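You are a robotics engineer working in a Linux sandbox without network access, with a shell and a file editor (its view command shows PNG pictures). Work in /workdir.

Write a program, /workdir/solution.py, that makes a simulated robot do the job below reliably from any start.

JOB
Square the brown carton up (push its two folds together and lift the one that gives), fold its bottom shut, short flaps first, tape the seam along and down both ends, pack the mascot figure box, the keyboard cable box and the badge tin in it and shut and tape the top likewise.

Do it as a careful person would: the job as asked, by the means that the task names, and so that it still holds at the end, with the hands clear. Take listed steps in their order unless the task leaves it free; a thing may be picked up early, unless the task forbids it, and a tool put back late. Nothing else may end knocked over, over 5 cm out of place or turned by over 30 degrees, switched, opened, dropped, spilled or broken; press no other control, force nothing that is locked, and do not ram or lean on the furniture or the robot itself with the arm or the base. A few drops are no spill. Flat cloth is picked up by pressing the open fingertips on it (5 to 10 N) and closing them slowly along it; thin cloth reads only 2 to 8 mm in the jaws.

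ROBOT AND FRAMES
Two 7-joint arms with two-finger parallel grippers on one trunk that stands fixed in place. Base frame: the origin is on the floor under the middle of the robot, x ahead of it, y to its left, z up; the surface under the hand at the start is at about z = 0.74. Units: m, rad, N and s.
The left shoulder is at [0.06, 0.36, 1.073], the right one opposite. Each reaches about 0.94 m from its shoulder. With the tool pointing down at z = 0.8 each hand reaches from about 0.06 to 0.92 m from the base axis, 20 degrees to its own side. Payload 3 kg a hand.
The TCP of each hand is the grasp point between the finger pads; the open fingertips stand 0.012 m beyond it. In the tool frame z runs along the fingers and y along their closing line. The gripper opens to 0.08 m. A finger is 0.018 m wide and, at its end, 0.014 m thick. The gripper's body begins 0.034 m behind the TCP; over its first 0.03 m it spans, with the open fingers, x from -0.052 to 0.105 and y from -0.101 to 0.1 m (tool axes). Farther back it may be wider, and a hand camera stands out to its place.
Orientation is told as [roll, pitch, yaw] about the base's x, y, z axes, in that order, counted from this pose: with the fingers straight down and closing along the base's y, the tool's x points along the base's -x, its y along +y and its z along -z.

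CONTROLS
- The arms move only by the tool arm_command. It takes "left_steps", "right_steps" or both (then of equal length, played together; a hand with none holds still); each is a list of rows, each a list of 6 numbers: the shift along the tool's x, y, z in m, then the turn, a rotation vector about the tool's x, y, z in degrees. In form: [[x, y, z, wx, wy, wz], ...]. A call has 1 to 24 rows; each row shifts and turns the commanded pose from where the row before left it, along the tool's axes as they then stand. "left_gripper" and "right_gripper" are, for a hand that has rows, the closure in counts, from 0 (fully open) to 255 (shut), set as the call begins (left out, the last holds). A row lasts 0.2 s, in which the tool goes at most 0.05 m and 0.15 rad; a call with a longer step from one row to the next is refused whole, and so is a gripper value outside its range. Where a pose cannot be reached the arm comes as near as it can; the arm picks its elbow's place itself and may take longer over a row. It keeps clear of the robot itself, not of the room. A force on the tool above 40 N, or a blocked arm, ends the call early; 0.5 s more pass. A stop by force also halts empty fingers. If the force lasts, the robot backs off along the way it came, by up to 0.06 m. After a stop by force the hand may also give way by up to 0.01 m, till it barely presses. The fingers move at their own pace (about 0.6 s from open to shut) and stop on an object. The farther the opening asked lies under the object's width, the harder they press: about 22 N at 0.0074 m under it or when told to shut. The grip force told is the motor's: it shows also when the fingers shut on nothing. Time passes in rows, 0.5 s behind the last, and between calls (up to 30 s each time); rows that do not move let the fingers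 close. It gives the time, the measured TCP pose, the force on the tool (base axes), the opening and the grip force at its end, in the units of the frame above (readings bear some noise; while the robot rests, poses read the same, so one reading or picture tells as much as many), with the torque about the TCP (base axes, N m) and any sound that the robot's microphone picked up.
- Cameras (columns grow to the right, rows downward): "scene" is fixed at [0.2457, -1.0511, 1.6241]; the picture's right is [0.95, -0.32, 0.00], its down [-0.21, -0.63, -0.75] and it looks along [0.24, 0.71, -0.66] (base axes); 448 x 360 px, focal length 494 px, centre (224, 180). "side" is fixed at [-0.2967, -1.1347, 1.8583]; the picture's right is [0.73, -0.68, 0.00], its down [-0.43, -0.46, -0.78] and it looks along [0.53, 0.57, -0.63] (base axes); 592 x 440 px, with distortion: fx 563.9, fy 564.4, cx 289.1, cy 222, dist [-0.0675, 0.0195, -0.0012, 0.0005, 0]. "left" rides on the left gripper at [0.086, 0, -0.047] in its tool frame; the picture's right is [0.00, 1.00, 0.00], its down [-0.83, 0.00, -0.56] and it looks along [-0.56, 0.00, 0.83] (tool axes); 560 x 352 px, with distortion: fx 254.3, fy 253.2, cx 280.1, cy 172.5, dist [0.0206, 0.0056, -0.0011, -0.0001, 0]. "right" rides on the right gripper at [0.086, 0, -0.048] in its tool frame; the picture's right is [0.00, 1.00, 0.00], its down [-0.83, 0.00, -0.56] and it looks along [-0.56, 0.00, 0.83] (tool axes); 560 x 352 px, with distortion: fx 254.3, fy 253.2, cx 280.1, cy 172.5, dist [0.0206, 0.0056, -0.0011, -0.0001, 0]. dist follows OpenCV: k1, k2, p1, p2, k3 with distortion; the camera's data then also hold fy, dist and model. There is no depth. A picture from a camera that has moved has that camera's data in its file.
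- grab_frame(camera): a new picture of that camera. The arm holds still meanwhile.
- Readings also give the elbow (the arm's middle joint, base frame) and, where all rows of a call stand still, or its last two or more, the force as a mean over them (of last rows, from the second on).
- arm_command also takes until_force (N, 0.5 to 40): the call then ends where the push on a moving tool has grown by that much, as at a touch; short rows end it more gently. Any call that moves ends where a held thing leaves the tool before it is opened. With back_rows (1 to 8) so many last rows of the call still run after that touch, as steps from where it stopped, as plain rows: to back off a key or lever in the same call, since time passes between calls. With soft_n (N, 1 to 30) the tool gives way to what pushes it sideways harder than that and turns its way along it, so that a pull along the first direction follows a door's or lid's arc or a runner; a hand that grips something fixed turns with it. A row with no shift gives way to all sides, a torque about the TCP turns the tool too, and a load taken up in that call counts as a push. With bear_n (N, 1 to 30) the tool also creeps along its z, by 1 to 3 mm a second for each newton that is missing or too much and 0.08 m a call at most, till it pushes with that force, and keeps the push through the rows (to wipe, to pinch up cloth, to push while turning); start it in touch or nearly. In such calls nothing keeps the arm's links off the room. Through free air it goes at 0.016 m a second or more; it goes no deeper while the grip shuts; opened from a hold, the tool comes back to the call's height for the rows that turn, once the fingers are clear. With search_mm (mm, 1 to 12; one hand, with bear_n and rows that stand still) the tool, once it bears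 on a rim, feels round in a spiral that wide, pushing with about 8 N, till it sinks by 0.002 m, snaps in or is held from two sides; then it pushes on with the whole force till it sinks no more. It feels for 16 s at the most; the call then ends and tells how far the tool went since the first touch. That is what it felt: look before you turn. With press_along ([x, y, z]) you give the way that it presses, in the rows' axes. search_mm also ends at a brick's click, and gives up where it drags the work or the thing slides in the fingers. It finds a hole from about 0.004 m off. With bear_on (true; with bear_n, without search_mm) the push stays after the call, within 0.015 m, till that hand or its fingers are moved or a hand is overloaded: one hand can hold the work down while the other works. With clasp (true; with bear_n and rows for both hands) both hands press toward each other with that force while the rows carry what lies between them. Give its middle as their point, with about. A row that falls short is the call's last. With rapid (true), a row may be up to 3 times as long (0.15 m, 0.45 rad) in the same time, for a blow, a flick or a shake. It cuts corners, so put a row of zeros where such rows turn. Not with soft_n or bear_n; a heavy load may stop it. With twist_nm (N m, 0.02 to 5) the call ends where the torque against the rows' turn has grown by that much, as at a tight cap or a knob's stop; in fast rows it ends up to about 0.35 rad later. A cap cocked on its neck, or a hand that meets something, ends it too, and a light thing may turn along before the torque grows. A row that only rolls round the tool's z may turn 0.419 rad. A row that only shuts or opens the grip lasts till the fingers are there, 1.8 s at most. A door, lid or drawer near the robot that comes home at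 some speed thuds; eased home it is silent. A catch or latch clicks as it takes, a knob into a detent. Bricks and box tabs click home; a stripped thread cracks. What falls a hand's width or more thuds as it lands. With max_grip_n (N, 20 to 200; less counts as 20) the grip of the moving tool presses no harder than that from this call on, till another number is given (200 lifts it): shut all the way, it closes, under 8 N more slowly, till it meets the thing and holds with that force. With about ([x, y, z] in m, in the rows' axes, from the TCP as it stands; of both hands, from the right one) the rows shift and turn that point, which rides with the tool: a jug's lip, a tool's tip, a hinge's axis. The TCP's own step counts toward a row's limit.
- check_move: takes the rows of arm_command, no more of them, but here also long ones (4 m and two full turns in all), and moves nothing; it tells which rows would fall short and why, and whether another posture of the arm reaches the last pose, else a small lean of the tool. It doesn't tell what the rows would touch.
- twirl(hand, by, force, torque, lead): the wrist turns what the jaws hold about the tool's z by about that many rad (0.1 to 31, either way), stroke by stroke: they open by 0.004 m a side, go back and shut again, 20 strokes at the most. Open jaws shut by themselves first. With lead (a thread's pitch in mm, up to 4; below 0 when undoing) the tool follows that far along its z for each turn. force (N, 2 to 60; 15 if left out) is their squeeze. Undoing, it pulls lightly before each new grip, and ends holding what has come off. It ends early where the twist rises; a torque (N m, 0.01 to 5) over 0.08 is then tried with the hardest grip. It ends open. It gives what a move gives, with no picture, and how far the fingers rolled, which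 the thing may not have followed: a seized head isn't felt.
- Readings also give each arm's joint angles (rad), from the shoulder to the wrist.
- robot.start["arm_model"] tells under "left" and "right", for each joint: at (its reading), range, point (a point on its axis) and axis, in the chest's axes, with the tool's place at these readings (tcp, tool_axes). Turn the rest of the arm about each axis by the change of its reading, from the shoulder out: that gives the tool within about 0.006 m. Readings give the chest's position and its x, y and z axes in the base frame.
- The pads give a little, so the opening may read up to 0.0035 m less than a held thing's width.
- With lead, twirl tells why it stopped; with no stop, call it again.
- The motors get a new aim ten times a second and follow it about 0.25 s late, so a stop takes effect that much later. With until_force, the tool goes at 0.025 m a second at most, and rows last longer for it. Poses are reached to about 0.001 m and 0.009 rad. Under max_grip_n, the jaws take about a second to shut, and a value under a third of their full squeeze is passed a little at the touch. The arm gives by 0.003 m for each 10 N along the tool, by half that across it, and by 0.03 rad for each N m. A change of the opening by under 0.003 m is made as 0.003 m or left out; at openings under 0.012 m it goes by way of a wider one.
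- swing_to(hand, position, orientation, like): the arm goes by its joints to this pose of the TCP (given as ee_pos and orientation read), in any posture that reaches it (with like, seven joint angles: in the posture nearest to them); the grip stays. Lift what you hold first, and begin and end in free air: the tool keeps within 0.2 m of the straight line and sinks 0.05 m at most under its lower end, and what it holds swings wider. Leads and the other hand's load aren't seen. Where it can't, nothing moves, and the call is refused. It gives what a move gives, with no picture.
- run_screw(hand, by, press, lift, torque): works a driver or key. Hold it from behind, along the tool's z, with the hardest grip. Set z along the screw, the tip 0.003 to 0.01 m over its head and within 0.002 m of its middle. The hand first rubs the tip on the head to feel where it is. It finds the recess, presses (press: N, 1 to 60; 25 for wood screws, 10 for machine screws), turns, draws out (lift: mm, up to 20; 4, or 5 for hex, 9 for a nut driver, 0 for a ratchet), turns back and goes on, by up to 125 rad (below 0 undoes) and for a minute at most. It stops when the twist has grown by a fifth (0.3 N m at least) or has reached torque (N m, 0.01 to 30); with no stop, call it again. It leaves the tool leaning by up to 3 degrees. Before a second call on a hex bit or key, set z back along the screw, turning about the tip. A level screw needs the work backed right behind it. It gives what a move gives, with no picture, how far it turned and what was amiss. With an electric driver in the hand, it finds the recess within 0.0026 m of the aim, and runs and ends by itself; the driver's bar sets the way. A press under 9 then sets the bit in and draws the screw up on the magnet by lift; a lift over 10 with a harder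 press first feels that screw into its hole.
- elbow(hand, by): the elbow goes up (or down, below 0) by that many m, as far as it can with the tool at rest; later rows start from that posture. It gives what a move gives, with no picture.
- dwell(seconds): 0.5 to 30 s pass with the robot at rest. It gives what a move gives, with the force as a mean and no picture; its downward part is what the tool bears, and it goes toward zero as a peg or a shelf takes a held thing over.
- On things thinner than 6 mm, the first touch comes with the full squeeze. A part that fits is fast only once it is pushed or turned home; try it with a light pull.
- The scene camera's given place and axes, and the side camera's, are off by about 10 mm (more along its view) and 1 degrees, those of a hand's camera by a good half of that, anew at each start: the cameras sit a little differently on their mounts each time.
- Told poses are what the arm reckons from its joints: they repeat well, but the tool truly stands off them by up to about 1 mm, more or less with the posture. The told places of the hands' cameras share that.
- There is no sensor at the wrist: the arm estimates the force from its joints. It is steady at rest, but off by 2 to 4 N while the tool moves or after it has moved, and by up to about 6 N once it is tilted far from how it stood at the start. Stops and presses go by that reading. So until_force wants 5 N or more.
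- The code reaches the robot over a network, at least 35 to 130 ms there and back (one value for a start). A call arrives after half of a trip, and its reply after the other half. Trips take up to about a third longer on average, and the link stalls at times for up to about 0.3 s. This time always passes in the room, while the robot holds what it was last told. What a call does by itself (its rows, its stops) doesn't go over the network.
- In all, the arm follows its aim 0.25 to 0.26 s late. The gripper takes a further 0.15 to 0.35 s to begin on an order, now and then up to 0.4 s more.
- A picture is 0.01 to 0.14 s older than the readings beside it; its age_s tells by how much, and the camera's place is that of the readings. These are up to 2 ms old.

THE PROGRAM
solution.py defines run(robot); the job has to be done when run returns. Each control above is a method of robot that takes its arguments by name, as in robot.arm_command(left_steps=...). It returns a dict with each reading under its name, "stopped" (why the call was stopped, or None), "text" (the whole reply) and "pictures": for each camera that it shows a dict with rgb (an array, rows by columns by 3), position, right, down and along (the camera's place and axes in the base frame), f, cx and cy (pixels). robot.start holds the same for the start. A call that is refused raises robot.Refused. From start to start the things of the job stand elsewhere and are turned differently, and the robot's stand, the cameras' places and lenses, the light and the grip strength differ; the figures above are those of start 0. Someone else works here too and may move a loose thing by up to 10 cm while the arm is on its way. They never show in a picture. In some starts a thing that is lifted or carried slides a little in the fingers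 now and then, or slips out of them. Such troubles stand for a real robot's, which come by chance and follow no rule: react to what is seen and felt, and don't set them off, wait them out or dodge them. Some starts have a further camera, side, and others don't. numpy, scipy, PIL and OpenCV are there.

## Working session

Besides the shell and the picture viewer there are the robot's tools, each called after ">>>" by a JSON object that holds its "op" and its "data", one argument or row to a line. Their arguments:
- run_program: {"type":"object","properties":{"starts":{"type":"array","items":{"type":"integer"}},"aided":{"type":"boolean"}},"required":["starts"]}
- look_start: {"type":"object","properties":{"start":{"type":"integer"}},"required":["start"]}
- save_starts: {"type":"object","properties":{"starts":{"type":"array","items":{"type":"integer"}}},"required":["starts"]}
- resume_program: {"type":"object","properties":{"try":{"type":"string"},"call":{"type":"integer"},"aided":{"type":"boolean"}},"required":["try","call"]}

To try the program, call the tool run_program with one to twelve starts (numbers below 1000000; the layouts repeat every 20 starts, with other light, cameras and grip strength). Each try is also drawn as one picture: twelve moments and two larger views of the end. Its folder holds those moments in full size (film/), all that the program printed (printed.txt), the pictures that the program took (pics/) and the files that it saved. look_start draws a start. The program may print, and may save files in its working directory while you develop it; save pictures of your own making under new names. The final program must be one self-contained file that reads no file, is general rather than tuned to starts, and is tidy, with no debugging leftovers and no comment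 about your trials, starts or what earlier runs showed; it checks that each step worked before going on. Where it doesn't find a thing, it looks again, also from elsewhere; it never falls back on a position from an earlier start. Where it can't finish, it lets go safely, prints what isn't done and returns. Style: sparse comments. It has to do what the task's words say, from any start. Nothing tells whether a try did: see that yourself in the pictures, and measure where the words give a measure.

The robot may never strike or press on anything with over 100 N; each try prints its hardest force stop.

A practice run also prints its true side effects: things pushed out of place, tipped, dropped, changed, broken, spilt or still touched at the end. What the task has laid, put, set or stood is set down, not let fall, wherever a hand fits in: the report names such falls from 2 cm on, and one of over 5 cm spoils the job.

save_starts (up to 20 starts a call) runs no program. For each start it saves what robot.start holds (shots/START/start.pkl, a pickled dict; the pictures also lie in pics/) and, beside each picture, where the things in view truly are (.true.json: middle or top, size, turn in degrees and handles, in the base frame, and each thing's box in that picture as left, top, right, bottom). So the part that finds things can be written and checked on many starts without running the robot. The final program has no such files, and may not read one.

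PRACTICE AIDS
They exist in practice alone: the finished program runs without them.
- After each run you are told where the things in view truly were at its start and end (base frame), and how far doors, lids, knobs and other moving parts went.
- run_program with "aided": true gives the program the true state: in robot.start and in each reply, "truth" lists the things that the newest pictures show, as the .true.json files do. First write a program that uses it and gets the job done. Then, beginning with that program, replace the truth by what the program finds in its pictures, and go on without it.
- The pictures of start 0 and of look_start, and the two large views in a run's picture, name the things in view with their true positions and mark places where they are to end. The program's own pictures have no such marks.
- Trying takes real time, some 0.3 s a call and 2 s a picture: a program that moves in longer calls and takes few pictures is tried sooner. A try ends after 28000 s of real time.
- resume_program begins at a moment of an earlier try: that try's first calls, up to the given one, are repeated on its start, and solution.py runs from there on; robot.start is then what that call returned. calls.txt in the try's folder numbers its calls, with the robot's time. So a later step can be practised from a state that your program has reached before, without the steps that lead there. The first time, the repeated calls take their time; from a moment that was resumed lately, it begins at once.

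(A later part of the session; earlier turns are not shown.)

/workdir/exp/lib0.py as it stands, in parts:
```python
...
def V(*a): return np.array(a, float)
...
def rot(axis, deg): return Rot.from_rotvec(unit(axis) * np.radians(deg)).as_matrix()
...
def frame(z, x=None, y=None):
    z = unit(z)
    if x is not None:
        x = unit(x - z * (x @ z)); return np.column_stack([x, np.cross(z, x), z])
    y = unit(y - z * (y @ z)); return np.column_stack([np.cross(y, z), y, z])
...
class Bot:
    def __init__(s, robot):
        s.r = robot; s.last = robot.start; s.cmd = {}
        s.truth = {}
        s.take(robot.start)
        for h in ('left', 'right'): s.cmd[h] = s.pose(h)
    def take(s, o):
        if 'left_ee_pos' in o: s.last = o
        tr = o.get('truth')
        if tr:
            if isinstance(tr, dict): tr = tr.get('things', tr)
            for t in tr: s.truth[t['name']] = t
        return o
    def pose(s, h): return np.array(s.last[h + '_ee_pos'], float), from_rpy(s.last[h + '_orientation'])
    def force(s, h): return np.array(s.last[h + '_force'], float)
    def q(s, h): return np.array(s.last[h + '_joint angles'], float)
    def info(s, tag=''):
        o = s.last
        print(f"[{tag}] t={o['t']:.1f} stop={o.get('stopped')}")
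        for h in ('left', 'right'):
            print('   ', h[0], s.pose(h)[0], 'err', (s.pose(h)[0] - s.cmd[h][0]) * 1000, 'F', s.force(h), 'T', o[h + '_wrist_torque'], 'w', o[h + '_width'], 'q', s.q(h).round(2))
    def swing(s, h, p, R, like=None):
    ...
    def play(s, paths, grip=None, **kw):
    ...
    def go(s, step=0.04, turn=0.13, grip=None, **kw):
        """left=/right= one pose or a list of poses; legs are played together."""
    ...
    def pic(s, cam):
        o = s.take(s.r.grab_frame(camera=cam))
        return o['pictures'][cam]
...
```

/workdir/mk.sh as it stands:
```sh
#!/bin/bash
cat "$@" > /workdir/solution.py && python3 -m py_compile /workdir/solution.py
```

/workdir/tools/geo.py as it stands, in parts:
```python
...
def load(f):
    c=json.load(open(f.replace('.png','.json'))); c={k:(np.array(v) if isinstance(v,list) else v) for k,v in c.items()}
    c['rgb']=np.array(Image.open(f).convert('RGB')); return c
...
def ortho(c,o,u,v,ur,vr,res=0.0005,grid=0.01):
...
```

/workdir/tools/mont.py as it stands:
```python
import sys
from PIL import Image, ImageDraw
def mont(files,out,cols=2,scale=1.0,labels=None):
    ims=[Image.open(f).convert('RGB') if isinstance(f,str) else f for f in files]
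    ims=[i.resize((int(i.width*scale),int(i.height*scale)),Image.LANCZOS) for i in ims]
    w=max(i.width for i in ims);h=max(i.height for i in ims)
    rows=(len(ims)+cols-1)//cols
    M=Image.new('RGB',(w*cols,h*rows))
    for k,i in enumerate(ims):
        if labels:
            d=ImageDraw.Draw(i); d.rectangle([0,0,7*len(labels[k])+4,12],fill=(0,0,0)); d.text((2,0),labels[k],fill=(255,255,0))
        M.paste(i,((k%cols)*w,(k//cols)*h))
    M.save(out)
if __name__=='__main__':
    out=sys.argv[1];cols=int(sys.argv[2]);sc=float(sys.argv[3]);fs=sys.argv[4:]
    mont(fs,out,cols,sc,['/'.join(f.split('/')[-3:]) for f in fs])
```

View /workdir/v/a.png

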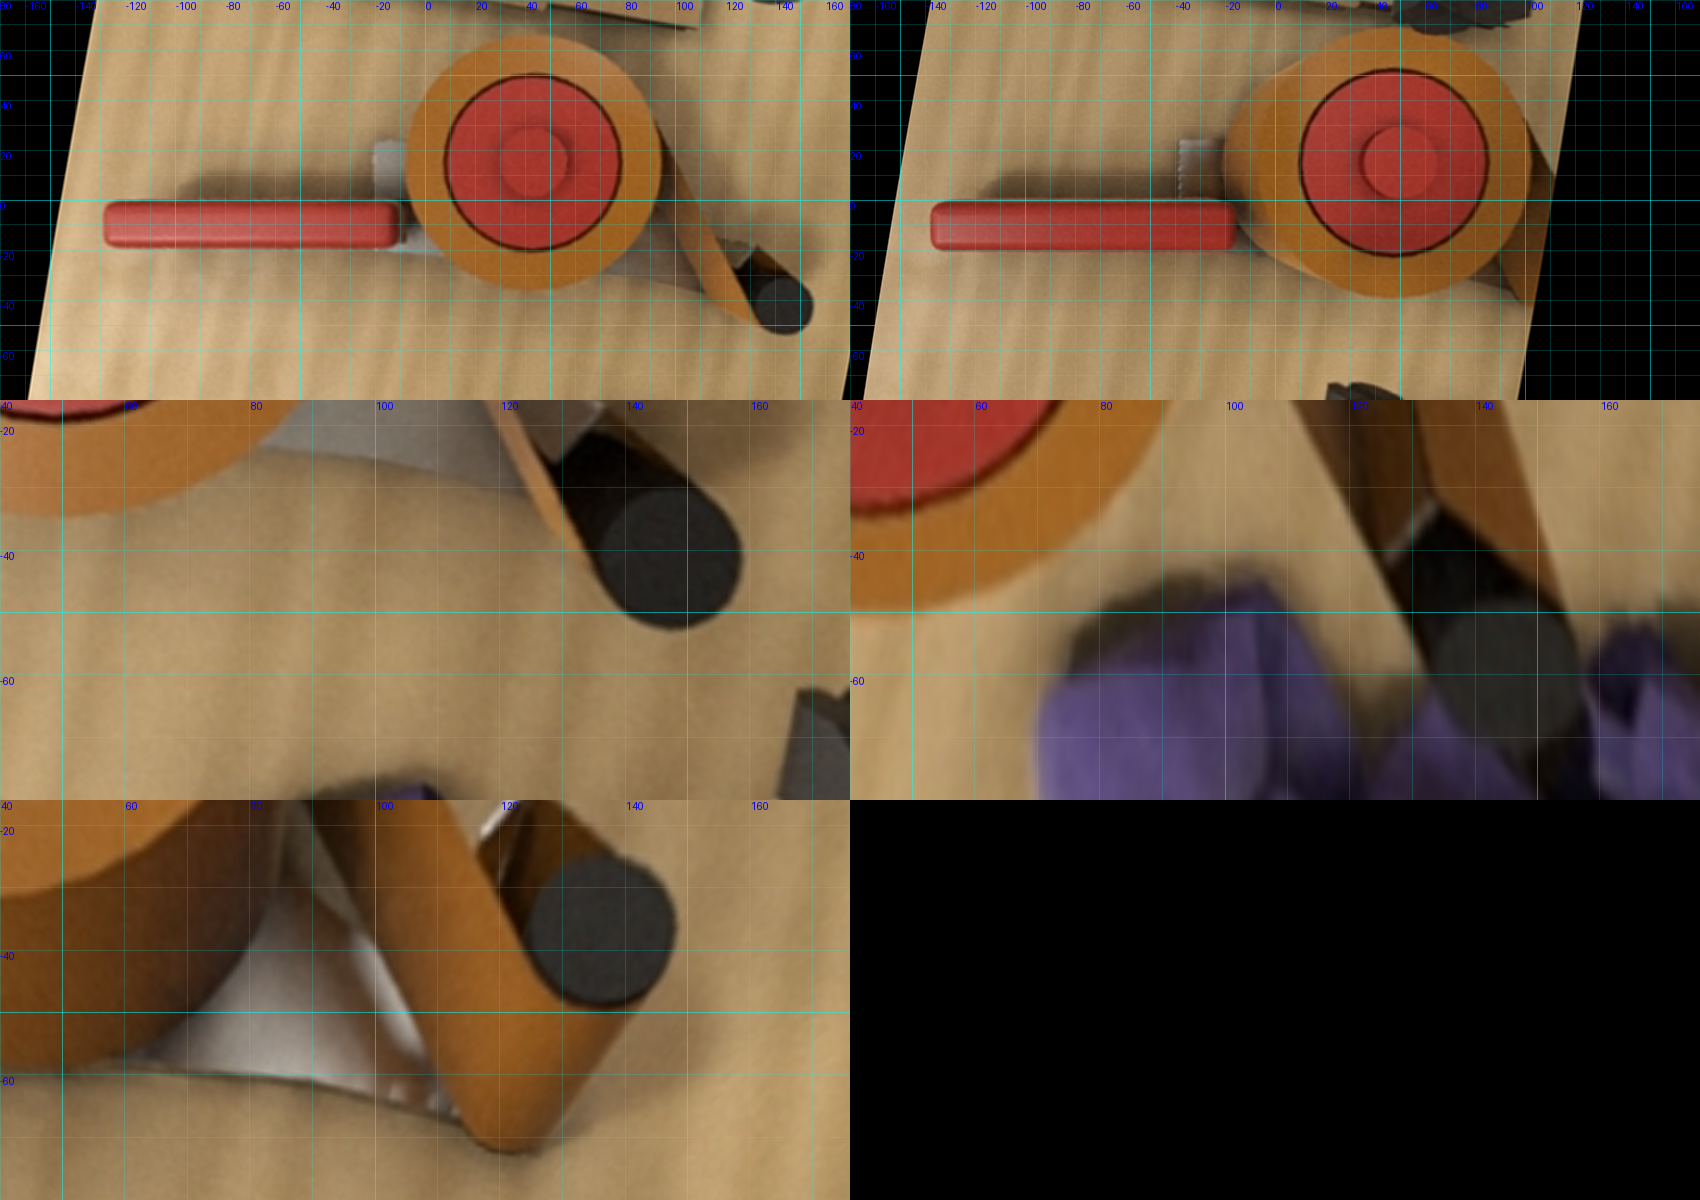

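```bash
cd /workdir; cat > tools/ba0.py <<'EOF'
import sys,glob; sys.path.insert(0,'tools')
from geo import *
from scipy.spatial.transform import Rotation as Rot
from scipy.optimize import least_squares
np.set_printoptions(precision=4,suppress=True,linewidth=160)
def K(c): return np.array([[c['f'],0,c['cx']],[0,c['fy'],c['cy']],[0,0,1]])
def axes(c): return Rot.from_matrix(np.column_stack([c['right'],c['down'],c['along']])).as_matrix()
def calib(cs,verbose=True):
    sift=cv2.SIFT_create(contrastThreshold=0.015); F=[]
    for c in cs:
        g=cv2.cvtColor(c['rgb'],cv2.COLOR_RGB2GRAY); m=np.full(g.shape,255,np.uint8); m[260:,:215]=0; m[260:,375:]=0
        k,d=sift.detectAndCompute(g,m); p=np.array([q.pt for q in k])
        n=cv2.undistortPoints(p[:,None]+0.25,K(c),c['dist'])[:,0]; F.append((np.c_[n,np.ones(len(n))],d))
    M=[]
    for i in range(len(cs)):
        for j in range(i):
            mm=[a for a,b in cv2.BFMatcher().knnMatch(F[i][1],F[j][1],k=2) if a.distance<.75*b.distance]
            for a in mm: M.append((i,j,F[i][0][a.queryIdx],F[j][0][a.trainIdx]))
    I=np.array([m[0] for m in M]);J=np.array([m[1] for m in M]);A=np.array([m[2] for m in M]);B=np.array([m[3] for m in M])
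    Rs=np.array([axes(c) for c in cs]);Ps=np.array([c['position'] for c in cs])
    def res(x):
        R=Rs@Rot.from_rotvec(x[:3]).as_matrix(); P=Ps+Rs@x[3:6]
        a=np.einsum('nij,nj->ni',R[I],A);b=np.einsum('nij,nj->ni',R[J],B);t=P[I]-P[J]
        t=t/np.linalg.norm(t,axis=1)[:,None]
        na=np.cross(t,a);nb=np.cross(t,b)
        return 254*np.sum(na*b,1)/np.sqrt(np.sum(na*na,1)+np.sum(nb*nb,1))
    x=np.zeros(6)
    for s in (3,1,.5):
        x=least_squares(lambda x:np.r_[res(x),x[:3]/.02,x[3:]/.01],x,loss='cauchy',f_scale=s,x_scale=.01).x
    r=res(x); ok=abs(r)<1.5
    if verbose: print(len(r),ok.sum(),r[ok].std(),np.degrees(x[:3]),x[3:]*1000,[(i,j,int((ok&(I==i)&(J==j)).sum())) for i in range(len(cs)) for j in range(i) if (ok&(I==i)&(J==j)).sum()>5])
    return x
def fix(c,x):
    c=dict(c);R=axes(c);c['position']=c['position']+R@x[3:6];R=R@Rot.from_rotvec(x[:3]).as_matrix()
    c['right'],c['down'],c['along']=R.T;return c
if __name__=='__main__':
    from mont import mont
    d='runs/002_start0/pics/'
    cs={k:load(d+f'{k:03d}_right.png') for k in (0,3,5,8,10,12,15,17,20)}
    x=calib(list(cs.values())); np.save('v/x0.npy',x)
    cs={k:fix(c,x) for k,c in cs.items()}
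    a=np.radians(10); u=np.array([np.cos(a),np.sin(a),0]); v=np.array([-np.sin(a),np.cos(a),0])
    ims=[ortho(cs[10],np.array([.535,-.525,.795]),u,v,(-.17,.17),(-.08,.08),0.0004),
    ortho(cs[15],np.array([.535,-.525,.784]),u,v,(-.17,.17),(-.08,.08),0.0004)]
    for k in (10,12,17,20): ims.append(ortho(cs[k],np.array([.535,-.525,.795]),u,v,(.04,.176),(-.07,-0.006),0.00016))
    mont(ims,'v/a.png',2)
EOF
python3 tools/ba0.py
```

```text
1737 1012 0.37715640434026115 [ 0.7121 -0.0633 -0.1185] [ -5.6765  -5.2199 -12.0113] [(1, 0, 103), (2, 0, 79), (2, 1, 234), (3, 0, 82), (3, 1, 175), (3, 2, 247), (5, 4, 16), (6, 4, 11), (7, 0, 20), (7, 1, 7), (7, 5, 10), (8, 5, 7)]
```

View /workdir/v/a.png

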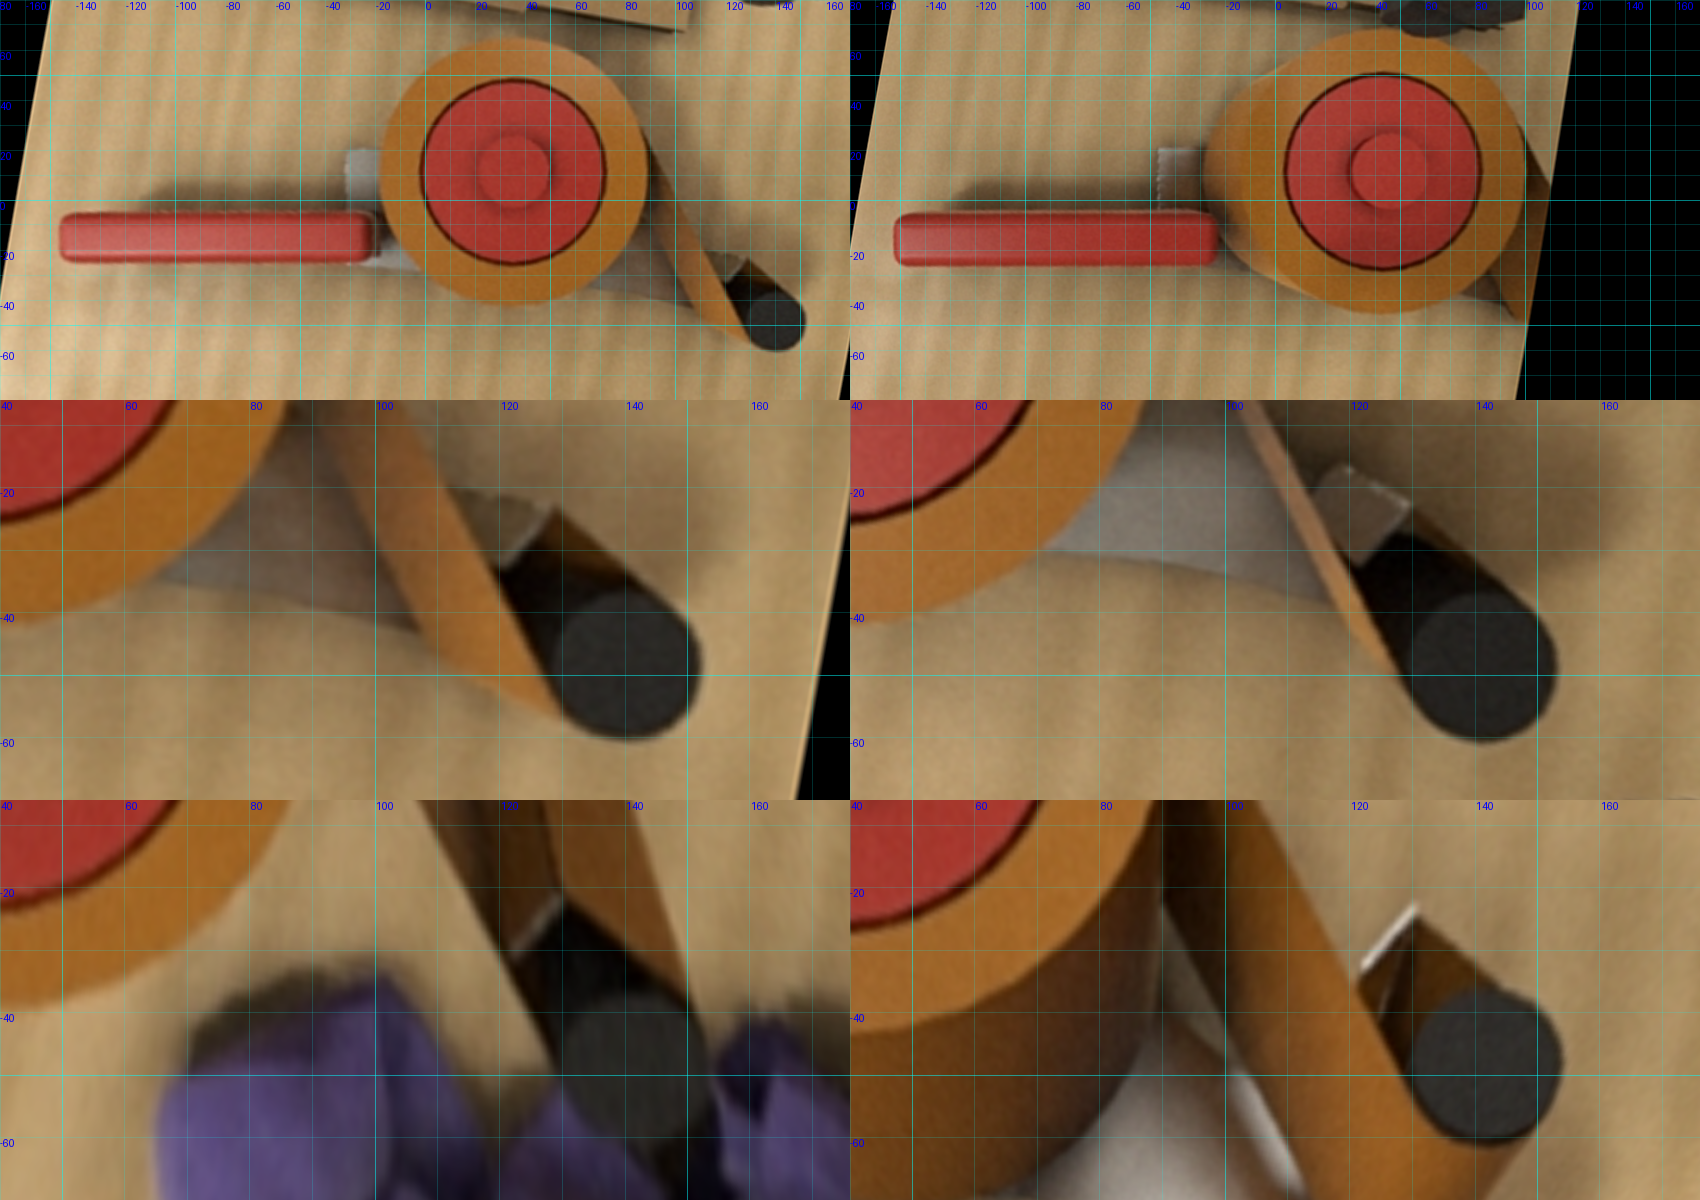

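```bash
cd /workdir
cat > exp/e2.py <<'EOF'
def cart(b):
    T=b.truth
    s=' '.join(f"{n[13:].replace(' flap','').replace('bottom','B').replace('top','T')}={T[n]['now']:.0f}" for n in sorted(T) if 'now' in T[n])
    c=T.get('brown carton',{})
    print('   C',c.get('centre'),c.get('yaw'),c.get('tilt'),s)
def run(robot):
    b = Bot(robot)
    t=b.truth['brown carton inside']; ya=t['yaw']; a=V(np.cos(np.radians(ya)),np.sin(np.radians(ya)),0); bb=np.cross(Z,a)
    c=V(*t['top'])+0.045*bb; c[2]=0.74
    L=c-0.105*a; Rr=c+0.255*a
    RL=rot(bb,-10)@frame(-Z,x=-a); RR=frame(-Z,x=a)
    b.go(left=(L-0.025*a+0.12*Z,RL),right=(Rr+0.025*a+0.12*Z,RR),grip={'left':100,'right':100}); b.info('above')
    b.go(left=(L-0.025*a+0.016*Z,RL),right=(Rr+0.025*a+0.014*Z,RR),step=0.02); b.info('down')
    b.pic('side'); cart(b)
    b.go(left=(L-0.010*a+0.016*Z,RL),step=0.005); b.info('left in')
    b.go(right=(Rr-0.01*a+0.014*Z,RR),until_force=6,step=0.003); b.info('touch'); cart(b)
    p0=b.cmd['right'][0]
    for a0,a1 in ((2,10),(10,20),(20,35),(35,50)):
        p0=b.cmd['right'][0]
        f=lambda d: 0.15*(np.cos(np.radians(d))*a+np.sin(np.radians(d))*Z)
        b.play({'right':[(p0+f(d)-f(a0),RR) for d in np.linspace(a0,a1,7)[1:]]},bear_n=6,press_along=[-1,0,0]); b.info(f'arc{a1}'); b.pic('side'); cart(b)
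    p0=b.cmd['right'][0]
    for k in range(4):
        b.go(right=(p0+0.015*(k+1)*(a-0.3*Z),RR)); b.pic('side'); b.info('back'); cart(b)
    b.take(robot.dwell(seconds=10)); b.pic('side'); cart(b)
EOF
./mk.sh exp/lib0.py exp/e2.py
```

```text
(no output)
```

>>> {"op": "run_program", "data": {
  "starts": [8],
  "aided": true
}}

```text
start 8: the program ran to its end; ended at 32 s after 23 calls; force stops 0; side effects: none; picture: runs/003_start8/film.png
truly, at the start (base frame, m): mascot figure box middle [0.667, 0.139, 0.767], turned -80.0 degrees; brown carton inside top [0.367, -0.13, 0.818], turned -76.0 degrees; keyboard cable box middle [0.573, 0.13, 0.762], turned -84.0 degrees; badge tin middle [0.478, 0.12, 0.761], turned -84.0 degrees; prize board middle [0.573, 0.13, 0.743], turned -84.0 degrees; brown carton back top flap middle [0.533, -0.243, 0.751], turned to 0.0 degrees (shut 90.0, open 0.0); brown carton back wall middle [0.447, -0.264, 0.751], turned to 178.0 degrees (shut 90.0, open 0.0); brown carton left top flap middle [0.485, -0.069, 0.748], turned to 0.0 degrees (shut 90.0, open 0.0); purple lead middle [0.605, 0.345, 0.743]; brown carton front top flap middle [0.496, -0.097, 0.742], turned to 0.0 degrees (shut 90.0, open 0.0); brown carton back bottom flap middle [0.361, -0.286, 0.751], turned to 0.0 degrees (shut 90.0, open 0.0); brown carton right bottom flap middle [0.372, -0.314, 0.744], turned to -0.0 degrees (shut 90.0, open 0.0); brown carton left wall middle [0.403, -0.09, 0.748], turned to 2.0 degrees (shut 90.0, open 0.0); blue lead middle [0.684, 0.345, 0.743]; red tape gun middle [0.513, -0.494, 0.769], turned 0.0 degrees; carton leaflet middle [0.805, -0.258, 0.873], turned -87.0 degrees
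truly, at the end (base frame, m): mascot figure box middle [0.667, 0.139, 0.767], turned -80.0 degrees; brown carton inside top [0.368, -0.132, 0.819], turned -76.0 degrees; keyboard cable box middle [0.573, 0.13, 0.762], turned -84.0 degrees; badge tin middle [0.478, 0.12, 0.761], turned -84.0 degrees; brown carton left wall middle [0.404, -0.092, 0.748], turned to 2.0 degrees (shut 90.0, open 0.0); brown carton left top flap middle [0.486, -0.071, 0.748], turned to 0.1 degrees (shut 90.0, open 0.0); brown carton left bottom flap middle [0.321, -0.112, 0.748], turned to 0.1 degrees (shut 90.0, open 0.0); red tape gun middle [0.513, -0.494, 0.769], turned 0.0 degrees; brown carton front top flap middle [0.497, -0.099, 0.742], turned to 0.0 degrees (shut 90.0, open 0.0); brown carton front bottom flap middle [0.325, -0.142, 0.742], turned to -0.0 degrees (shut 90.0, open 0.0); brown carton right wall middle [0.454, -0.296, 0.744], turned to 2.0 degrees (shut 90.0, open 0.0); brown carton back wall middle [0.447, -0.266, 0.751], turned to 178.0 degrees (shut 90.0, open 0.0); brown carton right top flap middle [0.537, -0.275, 0.744], turned to -0.0 degrees (shut 90.0, open 0.0); brown carton right bottom flap middle [0.372, -0.316, 0.744], turned to -0.0 degrees (shut 90.0, open 0.0); brown carton back top flap middle [0.533, -0.245, 0.751], turned to 0.3 degrees (shut 90.0, open 0.0); brown carton back bottom flap middle [0.361, -0.288, 0.751], turned to 0.3 degrees (shut 90.0, open 0.0)
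truly, parts that move: brown carton back top flap turns from 90 (shut) to 0 (open) degrees: 0 at the start, 0 to 0.3 on the way, 0.3 at the end; brown carton back wall turns from 90 (shut) to 0 (open) degrees: 178 at the start, 178 to 178 on the way, 178 at the end; brown carton left top flap turns from 90 (shut) to 0 (open) degrees: 0 at the start, 0 to 0.1 on the way, 0.1 at the end; brown carton front top flap turns from 90 (shut) to 0 (open) degrees: 0 at the start, 0 to 0 on the way, 0 at the end; brown carton back bottom flap turns from 90 (shut) to 0 (open) degrees: 0 at the start, 0 to 0.3 on the way, 0.3 at the end; brown carton right bottom flap turns from 90 (shut) to 0 (open) degrees: -0 at the start, -0 to -0 on the way, -0 at the end; brown carton left wall turns from 90 (shut) to 0 (open) degrees: 2 at the start, 2 to 2.1 on the way, 2 at the end; brown carton left bottom flap turns from 90 (shut) to 0 (open) degrees: 0 at the start, 0 to 0.1 on the way, 0.1 at the end
t B=0 front T=0 left B=0 left T=0 left wall=2 right B=-0
[arc50] t=16.9 stop=None
    l [ 0.3814 -0.0022  0.7539] err [-1.4423  5.3295 -2.1   ] F [-5.6 10.7  1.4] T [0.2, -0.32, -0.01] w 0.0488 q [ 0.63  0.51  0.18  2.48 -0.02  0.02 -0.52]
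    r [ 0.4693 -0.3525  0.8659] err [0. 0. 0.] F [  2.9 -12.5   2.2] T [-0.2, -0.03, -0.12] w 0.0488 q [ 0.16  0.01 -0.14  2.7   0.    0.43 -1.8 ]
   C None None None back B=0 back T=0 back wall=178 front B=-0 front T=0 left B=0 left T=0 left wall=2 right B=-0
[back] t=17.9 stop=None
    l [ 0.3823 -0.0066  0.7548] err [-0.5423  0.9295 -1.2   ] F [-1.3 -0.1  0.1] T [-0.18, -0.02, -0.04] w 0.0488 q [ 0.63  0.51  0.18  2.47 -0.02  0.02 -0.52]
    r [ 0.4714 -0.3629  0.8597] err [-1.5288  4.1544 -1.7   ] F [ 1.6  0.3 -0.8] T [-0.26, 0.42, 0.07] w 0.0488 q [ 0.15  0.04 -0.15  2.7   0.01  0.41 -1.83]
   C None None None back B=0 back T=0 back wall=178 front B=-0 front T=0 left B=0 left T=0 left wall=2 right B=-0 right wall=2
[back] t=18.9 stop=None
    l [ 0.3822 -0.0062  0.7546] err [-0.6423  1.3295 -1.4   ] F [-1.5 -0.2  0.1] T [-0.2, 0.02, 0.02] w 0.0488 q [ 0.63  0.51  0.18  2.47 -0.02  0.02 -0.52]
    r [ 0.4751 -0.3775  0.8546] err [-1.4577  4.1089 -2.3   ] F [-0.1  1.8  0.8] T [-0.43, 0.15, 0.23] w 0.0488 q [ 0.13  0.06 -0.17  2.68  0.03  0.4  -1.88]
   C None None None back B=0 back T=0 back wall=178 front B=-0 front T=0 left B=0 left T=0 left wall=2 right B=-0 right wall=2
[back] t=19.9 stop=None
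    l [ 0.3823 -0.0062  0.7546] err [-0.5423  1.3295 -1.4   ] F [-1.3 -0.4 -0.2] T [-0.05, -0.07, -0.06] w 0.0488 q [ 0.63  0.51  0.18  2.47 -0.02  0.02 -0.52]
    r [ 0.4789 -0.392   0.85  ] err [-1.2865  4.1633 -2.4   ] F [ 0.2  1.9 -0.3] T [-0.29, 0.17, 0.07] w 0.0488 q [ 0.11  0.09 -0.18  2.66  0.04  0.39 -1.93]
   C None None None back B=0 back T=0 back wall=178 front B=-0 front T=0 left B=0 left T=0 left wall=2 right B=-0 right wall=2
[back] t=20.9 stop=None
    l [ 0.3823 -0.0062  0.7547] err [-0.5423  1.3295 -1.3   ] F [-1.7 -0.3  0. ] T [-0.09, -0.13, -0.2] w 0.0488 q [ 0.63  0.51  0.18  2.47 -0.02  0.02 -0.52]
    r [ 0.4821 -0.4066  0.8464] err [-1.7153  4.1177 -1.5   ] F [ 1.4  1.8 -2.1] T [-0.36, 0.24, 0.06] w 0.0488 q [ 0.08  0.11 -0.18  2.65  0.06  0.39 -1.97]
   C None None None back B=0 back T=0 back wall=178 front B=-0 front T=0 left B=0 left T=0 left wall=2 right B=-0 right wall=2
   C None None None back B=0 back T=0 back wall=178 front B=-0 front T=0 left B=0 left T=0 left wall=2 right B=-0 right wall=2
```

```bash
cd /workdir; cut -c1-150 runs/003_start8/printed.txt | head -32; ls runs/003_start8/pics/*.png runs/003_start8/film
```

```text
[above] t=3.4 stop=None
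    l [0.3795 0.0072 0.8604] err [0.2865 0.1751 0.4   ] F [-2.2 -0.6 -1. ] T [-0.04, -0.18, 0.11] w 0.0488 q [ 0.48  0.17  0.34  2.58  0.1   0.26 -0.6
    r [ 0.4777 -0.3908  0.8601] err [-0.7014 -0.0037  0.1   ] F [ 1.5  2.1 -1. ] T [-0.61, 0.28, -0.02] w 0.0488 q [ 0.12  0.05 -0.19  2.67  0.02  0.4
[down] t=5.2 stop=None
    l [0.3794 0.0063 0.7557] err [ 0.1865 -0.7249 -0.3   ] F [-2.6 -0.3 -1.7] T [-0.19, -0.29, 0.1] w 0.0488 q [ 0.6   0.49  0.19  2.51 -0.02  0.   -0
    r [ 0.4781 -0.3906  0.7537] err [-0.3014  0.1963 -0.3   ] F [ 1.6  0.5 -0.3] T [-0.29, 0.44, 0.25] w 0.0488 q [ 0.03  0.41 -0.06  2.6   0.18  0.13
   C None None None back B=0 back T=0 back wall=178 front B=0 front T=0 left B=0 left T=0 left wall=2 right B=-0
[left in] t=6.8 stop=None
    l [ 0.3826 -0.0077  0.7552] err [-0.2423 -0.1705 -0.8   ] F [-1.  -0.8 -2. ] T [-0.16, -0.07, 0.2] w 0.0488 q [ 0.63  0.51  0.18  2.47 -0.02  0.02
    r [ 0.4782 -0.3905  0.7539] err [-0.2014  0.2963 -0.1   ] F [ 1.5  0.  -1.1] T [-0.23, 0.44, 0.25] w 0.0488 q [ 0.03  0.41 -0.06  2.61  0.18  0.13
[touch] t=9.1 stop=stopped in row 8 (right hand): the force on the tool changed by as much as was asked; the commanded pose now lies on the row's line
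    l [ 0.3824 -0.0064  0.7546] err [-0.4423  1.1295 -1.4   ] F [-2.2 -0.4 -0.4] T [-0.06, -0.22, 0.0] w 0.0488 q [ 0.63  0.51  0.18  2.47 -0.02  0.02
    r [ 0.4746 -0.3747  0.7542] err [0. 0. 0.] F [ 1.3 -1.3 -1.5] T [-0.02, 0.42, 0.09] w 0.0488 q [ 0.07  0.4  -0.06  2.62  0.18  0.13 -1.98]
   C None None None back B=0 back T=0 back wall=178 front B=0 front T=0 left B=0 left T=0 left wall=2 right B=-0
[arc10] t=10.9 stop=None
    l [ 0.3821 -0.0047  0.7545] err [-0.7423  2.8295 -1.5   ] F [-4.1  3.1  0.8] T [0.21, -0.36, 0.06] w 0.0488 q [ 0.63  0.51  0.18  2.48 -0.02  0.02
    r [ 0.4739 -0.3723  0.7753] err [0. 0. 0.] F [ 1.5 -4.1 -0.8] T [-0.38, 0.23, 0.13] w 0.0488 q [ 0.1   0.33 -0.09  2.64  0.15  0.18 -1.96]
   C None None None back B=0 back T=0 back wall=178 front B=0 front T=0 left B=0 left T=0 left wall=2 right B=-0
[arc20] t=12.9 stop=None
    l [ 0.3819 -0.004   0.7542] err [-0.9423  3.5295 -1.8   ] F [-4.2  4.8  0.1] T [0.21, -0.37, -0.01] w 0.0488 q [ 0.63  0.51  0.18  2.48 -0.02  0.0
    r [ 0.4726 -0.3691  0.8008] err [0. 0. 0.] F [ 2.4 -5.1 -2.1] T [-0.33, 0.2, -0.05] w 0.0488 q [ 0.12  0.24 -0.11  2.66  0.13  0.24 -1.93]
   C None None None back B=0 back T=0 back wall=178 front B=0 front T=0 left B=0 left T=0 left wall=2 right B=-0
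[arc35] t=14.9 stop=None
    l [ 0.3816 -0.0029  0.7541] err [-1.2423  4.6295 -1.9   ] F [-4.9  7.5  0.7] T [0.24, -0.4, -0.03] w 0.0488 q [ 0.63  0.51  0.18  2.48 -0.02  0.02
    r [ 0.4709 -0.3618  0.836 ] err [0. 0. 0.] F [ 3.8 -7.4 -0.6] T [-0.35, 0.1, -0.16] w 0.0488 q [ 0.15  0.11 -0.14  2.69  0.05  0.34 -1.85]
   C None None None back B=0 back T=0 back wall=178 front B=0 front T=0 left B=0 left T=0 left wall=2 right B=-0
[arc50] t=16.9 stop=None
    l [ 0.3814 -0.0022  0.7539] err [-1.4423  5.3295 -2.1   ] F [-5.6 10.7  1.4] T [0.2, -0.32, -0.01] w 0.0488 q [ 0.63  0.51  0.18  2.48 -0.02  0.02
    r [ 0.4693 -0.3525  0.8659] err [0. 0. 0.] F [  2.9 -12.5   2.2] T [-0.2, -0.03, -0.12] w 0.0488 q [ 0.16  0.01 -0.14  2.7   0.    0.43 -1.8 ]
   C None None None back B=0 back T=0 back wall=178 front B=-0 front T=0 left B=0 left T=0 left wall=2 right B=-0
[back] t=17.9 stop=None
    l [ 0.3823 -0.0066  0.7548] err [-0.5423  0.9295 -1.2   ] F [-1.3 -0.1  0.1] T [-0.18, -0.02, -0.04] w 0.0488 q [ 0.63  0.51  0.18  2.47 -0.02  0.
runs/003_start8/pics/000_left.png
runs/003_start8/pics/000_right.png
runs/003_start8/pics/000_scene.png
runs/003_start8/pics/000_side.png
runs/003_start8/pics/004_side.png
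runs/003_start8/pics/009_side.png
runs/003_start8/pics/011_side.png
runs/003_start8/pics/013_side.png
runs/003_start8/pics/016_side.png
runs/003_start8/pics/018_side.png
runs/003_start8/pics/020_side.png
runs/003_start8/pics/022_side.png
runs/003_start8/pics/024_side.png
runs/003_start8/pics/027_side.png

runs/003_start8/film:
00_0s.png
01_0s.png
02_5s.png
03_5s.png
04_11s.png
05_11s.png
06_17s.png
07_17s.png
08_32s.png
09_32s.png
10_32s.png
11_32s.png
```

View /workdir/runs/003_start8/film.png

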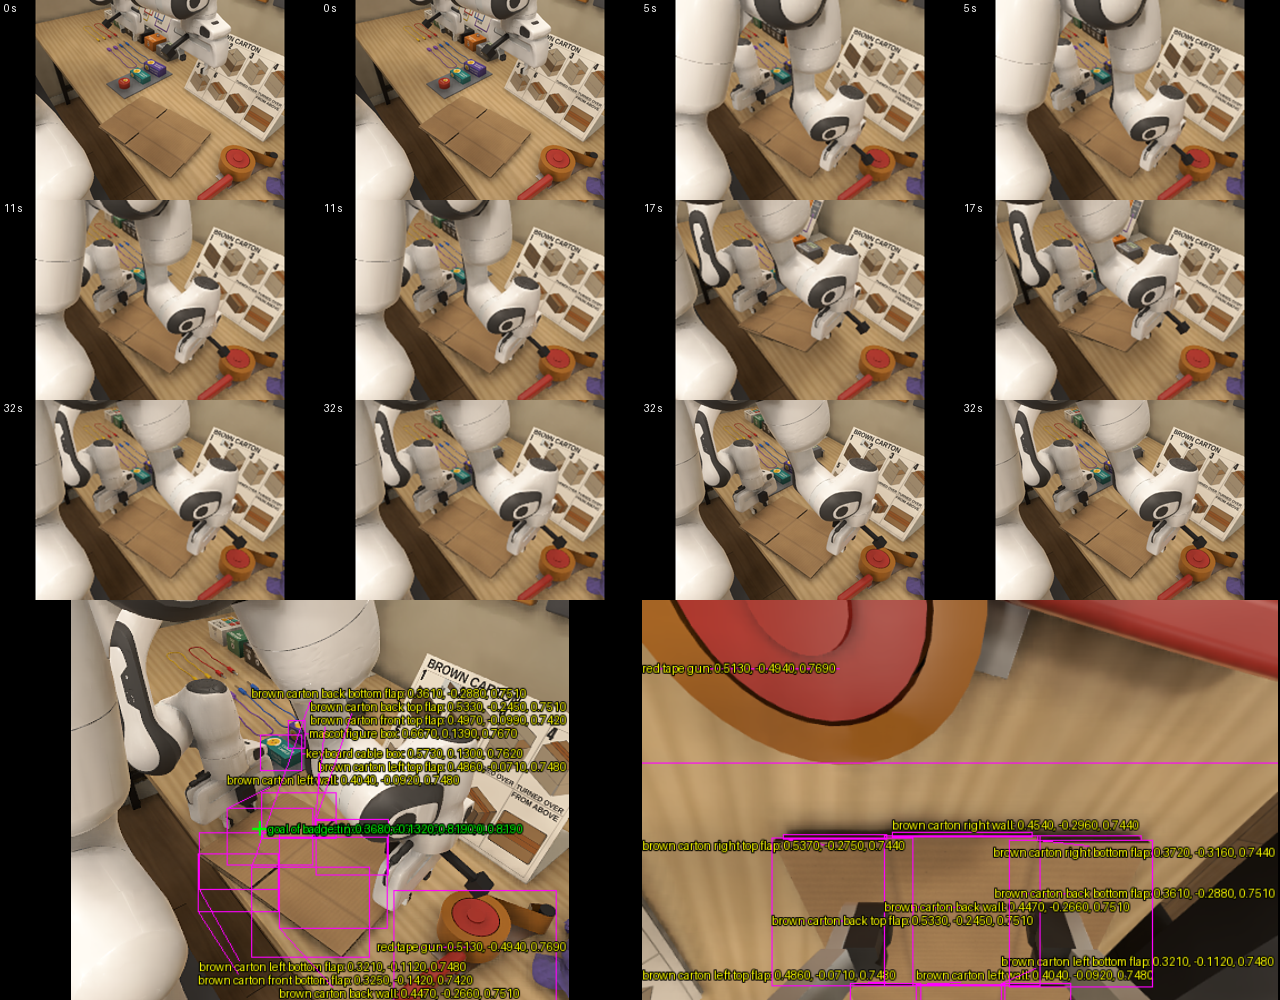

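```bash
cd /workdir; grep -m1 touch runs/003_start8/printed.txt; python3 - <<'EOF'
s=open('exp/lib0.py').read()
s=s.replace("""            print('   ', h[0], s.pose(h)[0], 'err', (s.pose(h)[0] - s.cmd[h][0]) * 1000, 'F', s.force(h), 'T', o[h + '_wrist_torque'], 'w', o[h + '_width'], 'q', s.q(h).round(2))""",
"""            if h[0] in hands: print('   ', h[0], s.pose(h)[0], 'err', ((s.pose(h)[0] - s.cmd[h][0]) * 1000).round(1), 'F', s.force(h), 'T', o[h + '_wrist_torque'], 'w', o[h + '_width'], *(('q', s.q(h).round(2)) if q else ()))""")
s=s.replace("def info(s, tag=''):","def info(s, tag='', hands='lr', q=False):")
s+='''
def cart(b):
    T=b.truth
    s=' '.join(f"{n[13:].replace(' flap','').replace(' bottom','B').replace(' top','T').replace(' wall','W')}={T[n]['now']:.0f}" for n in sorted(T) if 'now' in T[n])
    c=T.get('brown carton',{})
    print('    C',c.get('centre'),c.get('yaw'),c.get('tilt'),s)
def hdir(d): return V(np.cos(np.radians(d)),np.sin(np.radians(d)),0)
'''
s=s.replace("        s.truth = {}\n","        s.truth = {}; s.log = open('truth.jsonl','w')\n").replace("            for t in tr: s.truth[t['name']] = t\n","            for t in tr: s.truth[t['name']] = t\n            import json; s.log.write(json.dumps({'t':o.get('t'),'things':tr})+'\\n'); s.log.flush()\n")
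open('exp/lib0.py','w').write(s)
EOF
cat > exp/e2.py <<'EOF'
def run(robot):
    b = Bot(robot)
    t=b.truth['brown carton inside']; a=hdir(t['yaw']); bb=np.cross(Z,a)
    c=V(*t['top'])+0.045*bb; c[2]=0.74
    L=c-0.105*a; Rr=c+0.255*a
    RL=frame(-Z,x=-a); RR=frame(-Z,x=a)
    b.go(left=(L-0.025*a+0.12*Z,RL),right=(Rr+0.025*a+0.12*Z,RR),grip={'left':100,'right':100})
    b.go(left=(L-0.025*a+0.0145*Z,RL),right=(Rr+0.025*a+0.0145*Z,RR),step=0.02)
    b.pic('side'); cart(b)
    b.go(left=(L-0.010*a+0.0145*Z,RL),step=0.005); b.info('left in')
    o=b.go(right=(Rr-0.01*a+0.0145*Z,RR),until_force=6,step=0.003); b.info('touch'); cart(b); print(o['text'][:600])
    for F in (15,22,30):
        o=b.play({'right':[b.cmd['right']]*4},bear_n=F,press_along=[-1,0,0]); b.info(f'F{F}'); cart(b)
    print(o['text'])
    for k in range(8):
        p0=b.cmd['right'][0]
        b.play({'right':[(p0+0.001*i*(1+k/2)*Z,RR) for i in range(1,6)]},bear_n=30,press_along=[-1,0,0]); b.info(f'up{k}'); cart(b)
        if k in (2,5,7): b.pic('side'); b.pic('right'); cart(b)
EOF
./mk.sh exp/lib0.py exp/e2.py
```

```text
[touch] t=9.1 stop=stopped in row 8 (right hand): the force on the tool changed by as much as was asked; the commanded pose now lies on the row's line, as far along as the tool got
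```

>>> {"op": "run_program", "data": {
  "starts": [8],
  "aided": true
}}

```text
start 8: the program ran to its end; ended at 28 s after 22 calls; force stops 0; side effects: prize carton right is still touched; prize carton left is still touched; picture: runs/004_start8/film.png
truly, at the start (base frame, m): mascot figure box middle [0.667, 0.139, 0.767], turned -80.0 degrees; brown carton inside top [0.367, -0.13, 0.818], turned -76.0 degrees; keyboard cable box middle [0.573, 0.13, 0.762], turned -84.0 degrees; badge tin middle [0.478, 0.12, 0.761], turned -84.0 degrees; prize board middle [0.573, 0.13, 0.743], turned -84.0 degrees; brown carton back top flap middle [0.533, -0.243, 0.751], turned to 0.0 degrees (shut 90.0, open 0.0); brown carton back wall middle [0.447, -0.264, 0.751], turned to 178.0 degrees (shut 90.0, open 0.0); brown carton left top flap middle [0.485, -0.069, 0.748], turned to 0.0 degrees (shut 90.0, open 0.0); purple lead middle [0.605, 0.345, 0.743]; brown carton front top flap middle [0.496, -0.097, 0.742], turned to 0.0 degrees (shut 90.0, open 0.0); brown carton back bottom flap middle [0.361, -0.286, 0.751], turned to 0.0 degrees (shut 90.0, open 0.0); brown carton right bottom flap middle [0.372, -0.314, 0.744], turned to -0.0 degrees (shut 90.0, open 0.0); brown carton left wall middle [0.403, -0.09, 0.748], turned to 2.0 degrees (shut 90.0, open 0.0); blue lead middle [0.684, 0.345, 0.743]; red tape gun middle [0.513, -0.494, 0.769], turned 0.0 degrees; carton leaflet middle [0.805, -0.258, 0.873], turned -87.0 degrees
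truly, at the end (base frame, m): brown carton middle [0.41, -0.118, 0.742], turned -76.0 degrees; mascot figure box middle [0.667, 0.139, 0.767], turned -80.0 degrees; keyboard cable box middle [0.573, 0.13, 0.762], turned -84.0 degrees; badge tin middle [0.478, 0.12, 0.761], turned -84.0 degrees; brown carton left wall middle [0.395, -0.056, 0.806], turned to 54.9 degrees (shut 90.0, open 0.0); brown carton right wall middle [0.446, -0.263, 0.805], turned to 54.9 degrees (shut 90.0, open 0.0); brown carton left top flap middle [0.477, -0.036, 0.806], turned to 0.0 degrees (shut 90.0, open 0.0); brown carton left bottom flap middle [0.312, -0.077, 0.806], turned to 0.0 degrees (shut 90.0, open 0.0); brown carton right top flap middle [0.528, -0.243, 0.805], turned to -0.0 degrees (shut 90.0, open 0.0); brown carton back wall middle [0.431, -0.201, 0.869], turned to 125.1 degrees (shut 90.0, open 0.0); brown carton right bottom flap middle [0.364, -0.284, 0.805], turned to -0.0 degrees (shut 90.0, open 0.0); brown carton back top flap middle [0.517, -0.18, 0.869], turned to 0.0 degrees (shut 90.0, open 0.0); brown carton back bottom flap middle [0.344, -0.223, 0.869], turned to 0.0 degrees (shut 90.0, open 0.0); brown carton front top flap middle [0.496, -0.097, 0.742], turned to 0.1 degrees (shut 90.0, open 0.0); brown carton front bottom flap middle [0.324, -0.14, 0.742], turned to 0.1 degrees (shut 90.0, open 0.0); red tape gun middle [0.513, -0.494, 0.769], turned 0.0 degrees
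truly, parts that move: brown carton back top flap turns from 90 (shut) to 0 (open) degrees: 0 at the start, 0 to 0 on the way, 0 at the end; brown carton back wall turns from 90 (shut) to 0 (open) degrees: 178 at the start, 125.1 to 178 on the way, 125.1 at the end; brown carton left top flap turns from 90 (shut) to 0 (open) degrees: 0 at the start, 0 to 0 on the way, 0 at the end; brown carton front top flap turns from 90 (shut) to 0 (open) degrees: 0 at the start, 0 to 0.1 on the way, 0.1 at the end; brown carton back bottom flap turns from 90 (shut) to 0 (open) degrees: 0 at the start, 0 to 0 on the way, 0 at the end; brown carton right bottom flap turns from 90 (shut) to 0 (open) degrees: -0 at the start, -0 to -0 on the way, -0 at the end; brown carton left wall turns from 90 (shut) to 0 (open) degrees: 2 at the start, 2 to 54.9 on the way, 54.9 at the end; brown carton left bottom flap turns from 90 (shut) to 0 (open) degrees: 0 at the start, 0 to 0 on the way, 0 at the end
leftB=0 leftT=0 leftW=8 rightB=-0
[up2] t=18.4 stop=None
    l [0.3808 0.0034 0.754 ] err [-2.  10.9 -0.5] F [-8.  19.9  2.4] T [0.09, -0.58, -0.05] w 0.0488
    r [ 0.4715 -0.36    0.7793] err [0. 0. 0.] F [  6.1 -18.5  -0.2] T [0.07, 0.17, -0.19] w 0.0488
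    C None None None backB=0 backT=0 backW=167 frontB=0 frontT=0 leftB=0 leftT=0 leftW=13 rightB=-0
    C None None None backB=0 backT=0 backW=166 frontB=0 frontT=0 leftB=0 leftT=0 leftW=14 rightB=0 rightT=0 rightW=14
[up3] t=20.4 stop=None
    l [0.3808 0.0033 0.7539] err [-2.  10.8 -0.6] F [-8.4 24.8  5.7] T [0.36, -0.44, -0.15] w 0.0488
    r [ 0.4705 -0.3557  0.7932] err [0. 0. 0.] F [  7.1 -25.2   3.3] T [-0.24, 0.38, 0.11] w 0.0488
    C None None None backB=0 backT=0 backW=160 frontB=0 frontT=0 leftB=0 leftT=0 leftW=20 rightB=-0 rightT=0 rightW=20
[up4] t=22.0 stop=None
    l [0.3808 0.0031 0.7539] err [-2.  10.6 -0.6] F [-7.9 24.4  6. ] T [0.29, -0.3, -0.17] w 0.0488
    r [ 0.4695 -0.3501  0.8081] err [0. 0. 0.] F [  4.  -20.9   5.4] T [-0.32, 0.12, -0.04] w 0.0488
    C None None None backB=0 backT=0 backW=154 frontB=0 frontT=0 leftB=0 leftT=0 leftW=26 rightB=-0 rightT=-0 rightW=26
[up5] t=23.8 stop=None
    l [0.381  0.0021 0.7535] err [-1.8  9.6 -1. ] F [-7.5 21.   3.9] T [0.2, -0.26, -0.27] w 0.0488
    r [ 0.4673 -0.3417  0.8265] err [0. 0. 0.] F [  4.7 -17.3   7.7] T [-0.26, 0.32, 0.02] w 0.0488
    C None None None backB=0 backT=0 backW=146 frontB=0 frontT=0 leftB=0 leftT=0 leftW=34 rightB=-0 rightT=-0 rightW=34
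    C [0.409, -0.11, 0.742] -76.0 0 backB=0 backT=0 backW=146 frontB=0 frontT=0 leftB=0 leftT=0 leftW=34 rightB=-0 rightT=-0 rightW=34
[up6] t=25.7 stop=None
    l [ 0.3813 -0.0006  0.7533] err [-1.5  6.9 -1.2] F [-4.7 13.7  1.8] T [0.11, -0.11, 0.0] w 0.0488
    r [ 0.4644 -0.3297  0.8459] err [0. 0. 0.] F [  4.1 -11.3   5.6] T [-0.13, 0.16, 0.09] w 0.0488
    C [0.409, -0.113, 0.742] -76.0 0 backB=0 backT=0 backW=136 frontB=0 frontT=0 leftB=0 leftT=0 leftW=44 rightB=-0 rightT=-0 rightW=44
[up7] t=27.3 stop=None
    l [ 0.3821 -0.0033  0.7551] err [-0.7  4.2  0.6] F [-3.9 11.1  2.4] T [-0.8, -0.44, -0.26] w 0.0488
    r [ 0.4599 -0.3147  0.865 ] err [0. 0. 0.] F [  2.8 -12.6  -3. ] T [0.24, -0.01, -0.25] w 0.0488
    C [0.41, -0.118, 0.742] -76.0 0 backB=0 backT=0 backW=125 frontB=0 frontT=0 leftB=0 leftT=0 leftW=55 rightB=-0 rightT=-0 rightW=55
    C [0.41, -0.118, 0.742] -76.0 0 backB=0 backT=0 backW=125 frontB=0 frontT=0 leftB=0 leftT=0 leftW=55 rightB=-0 rightT=-0 rightW=55
```

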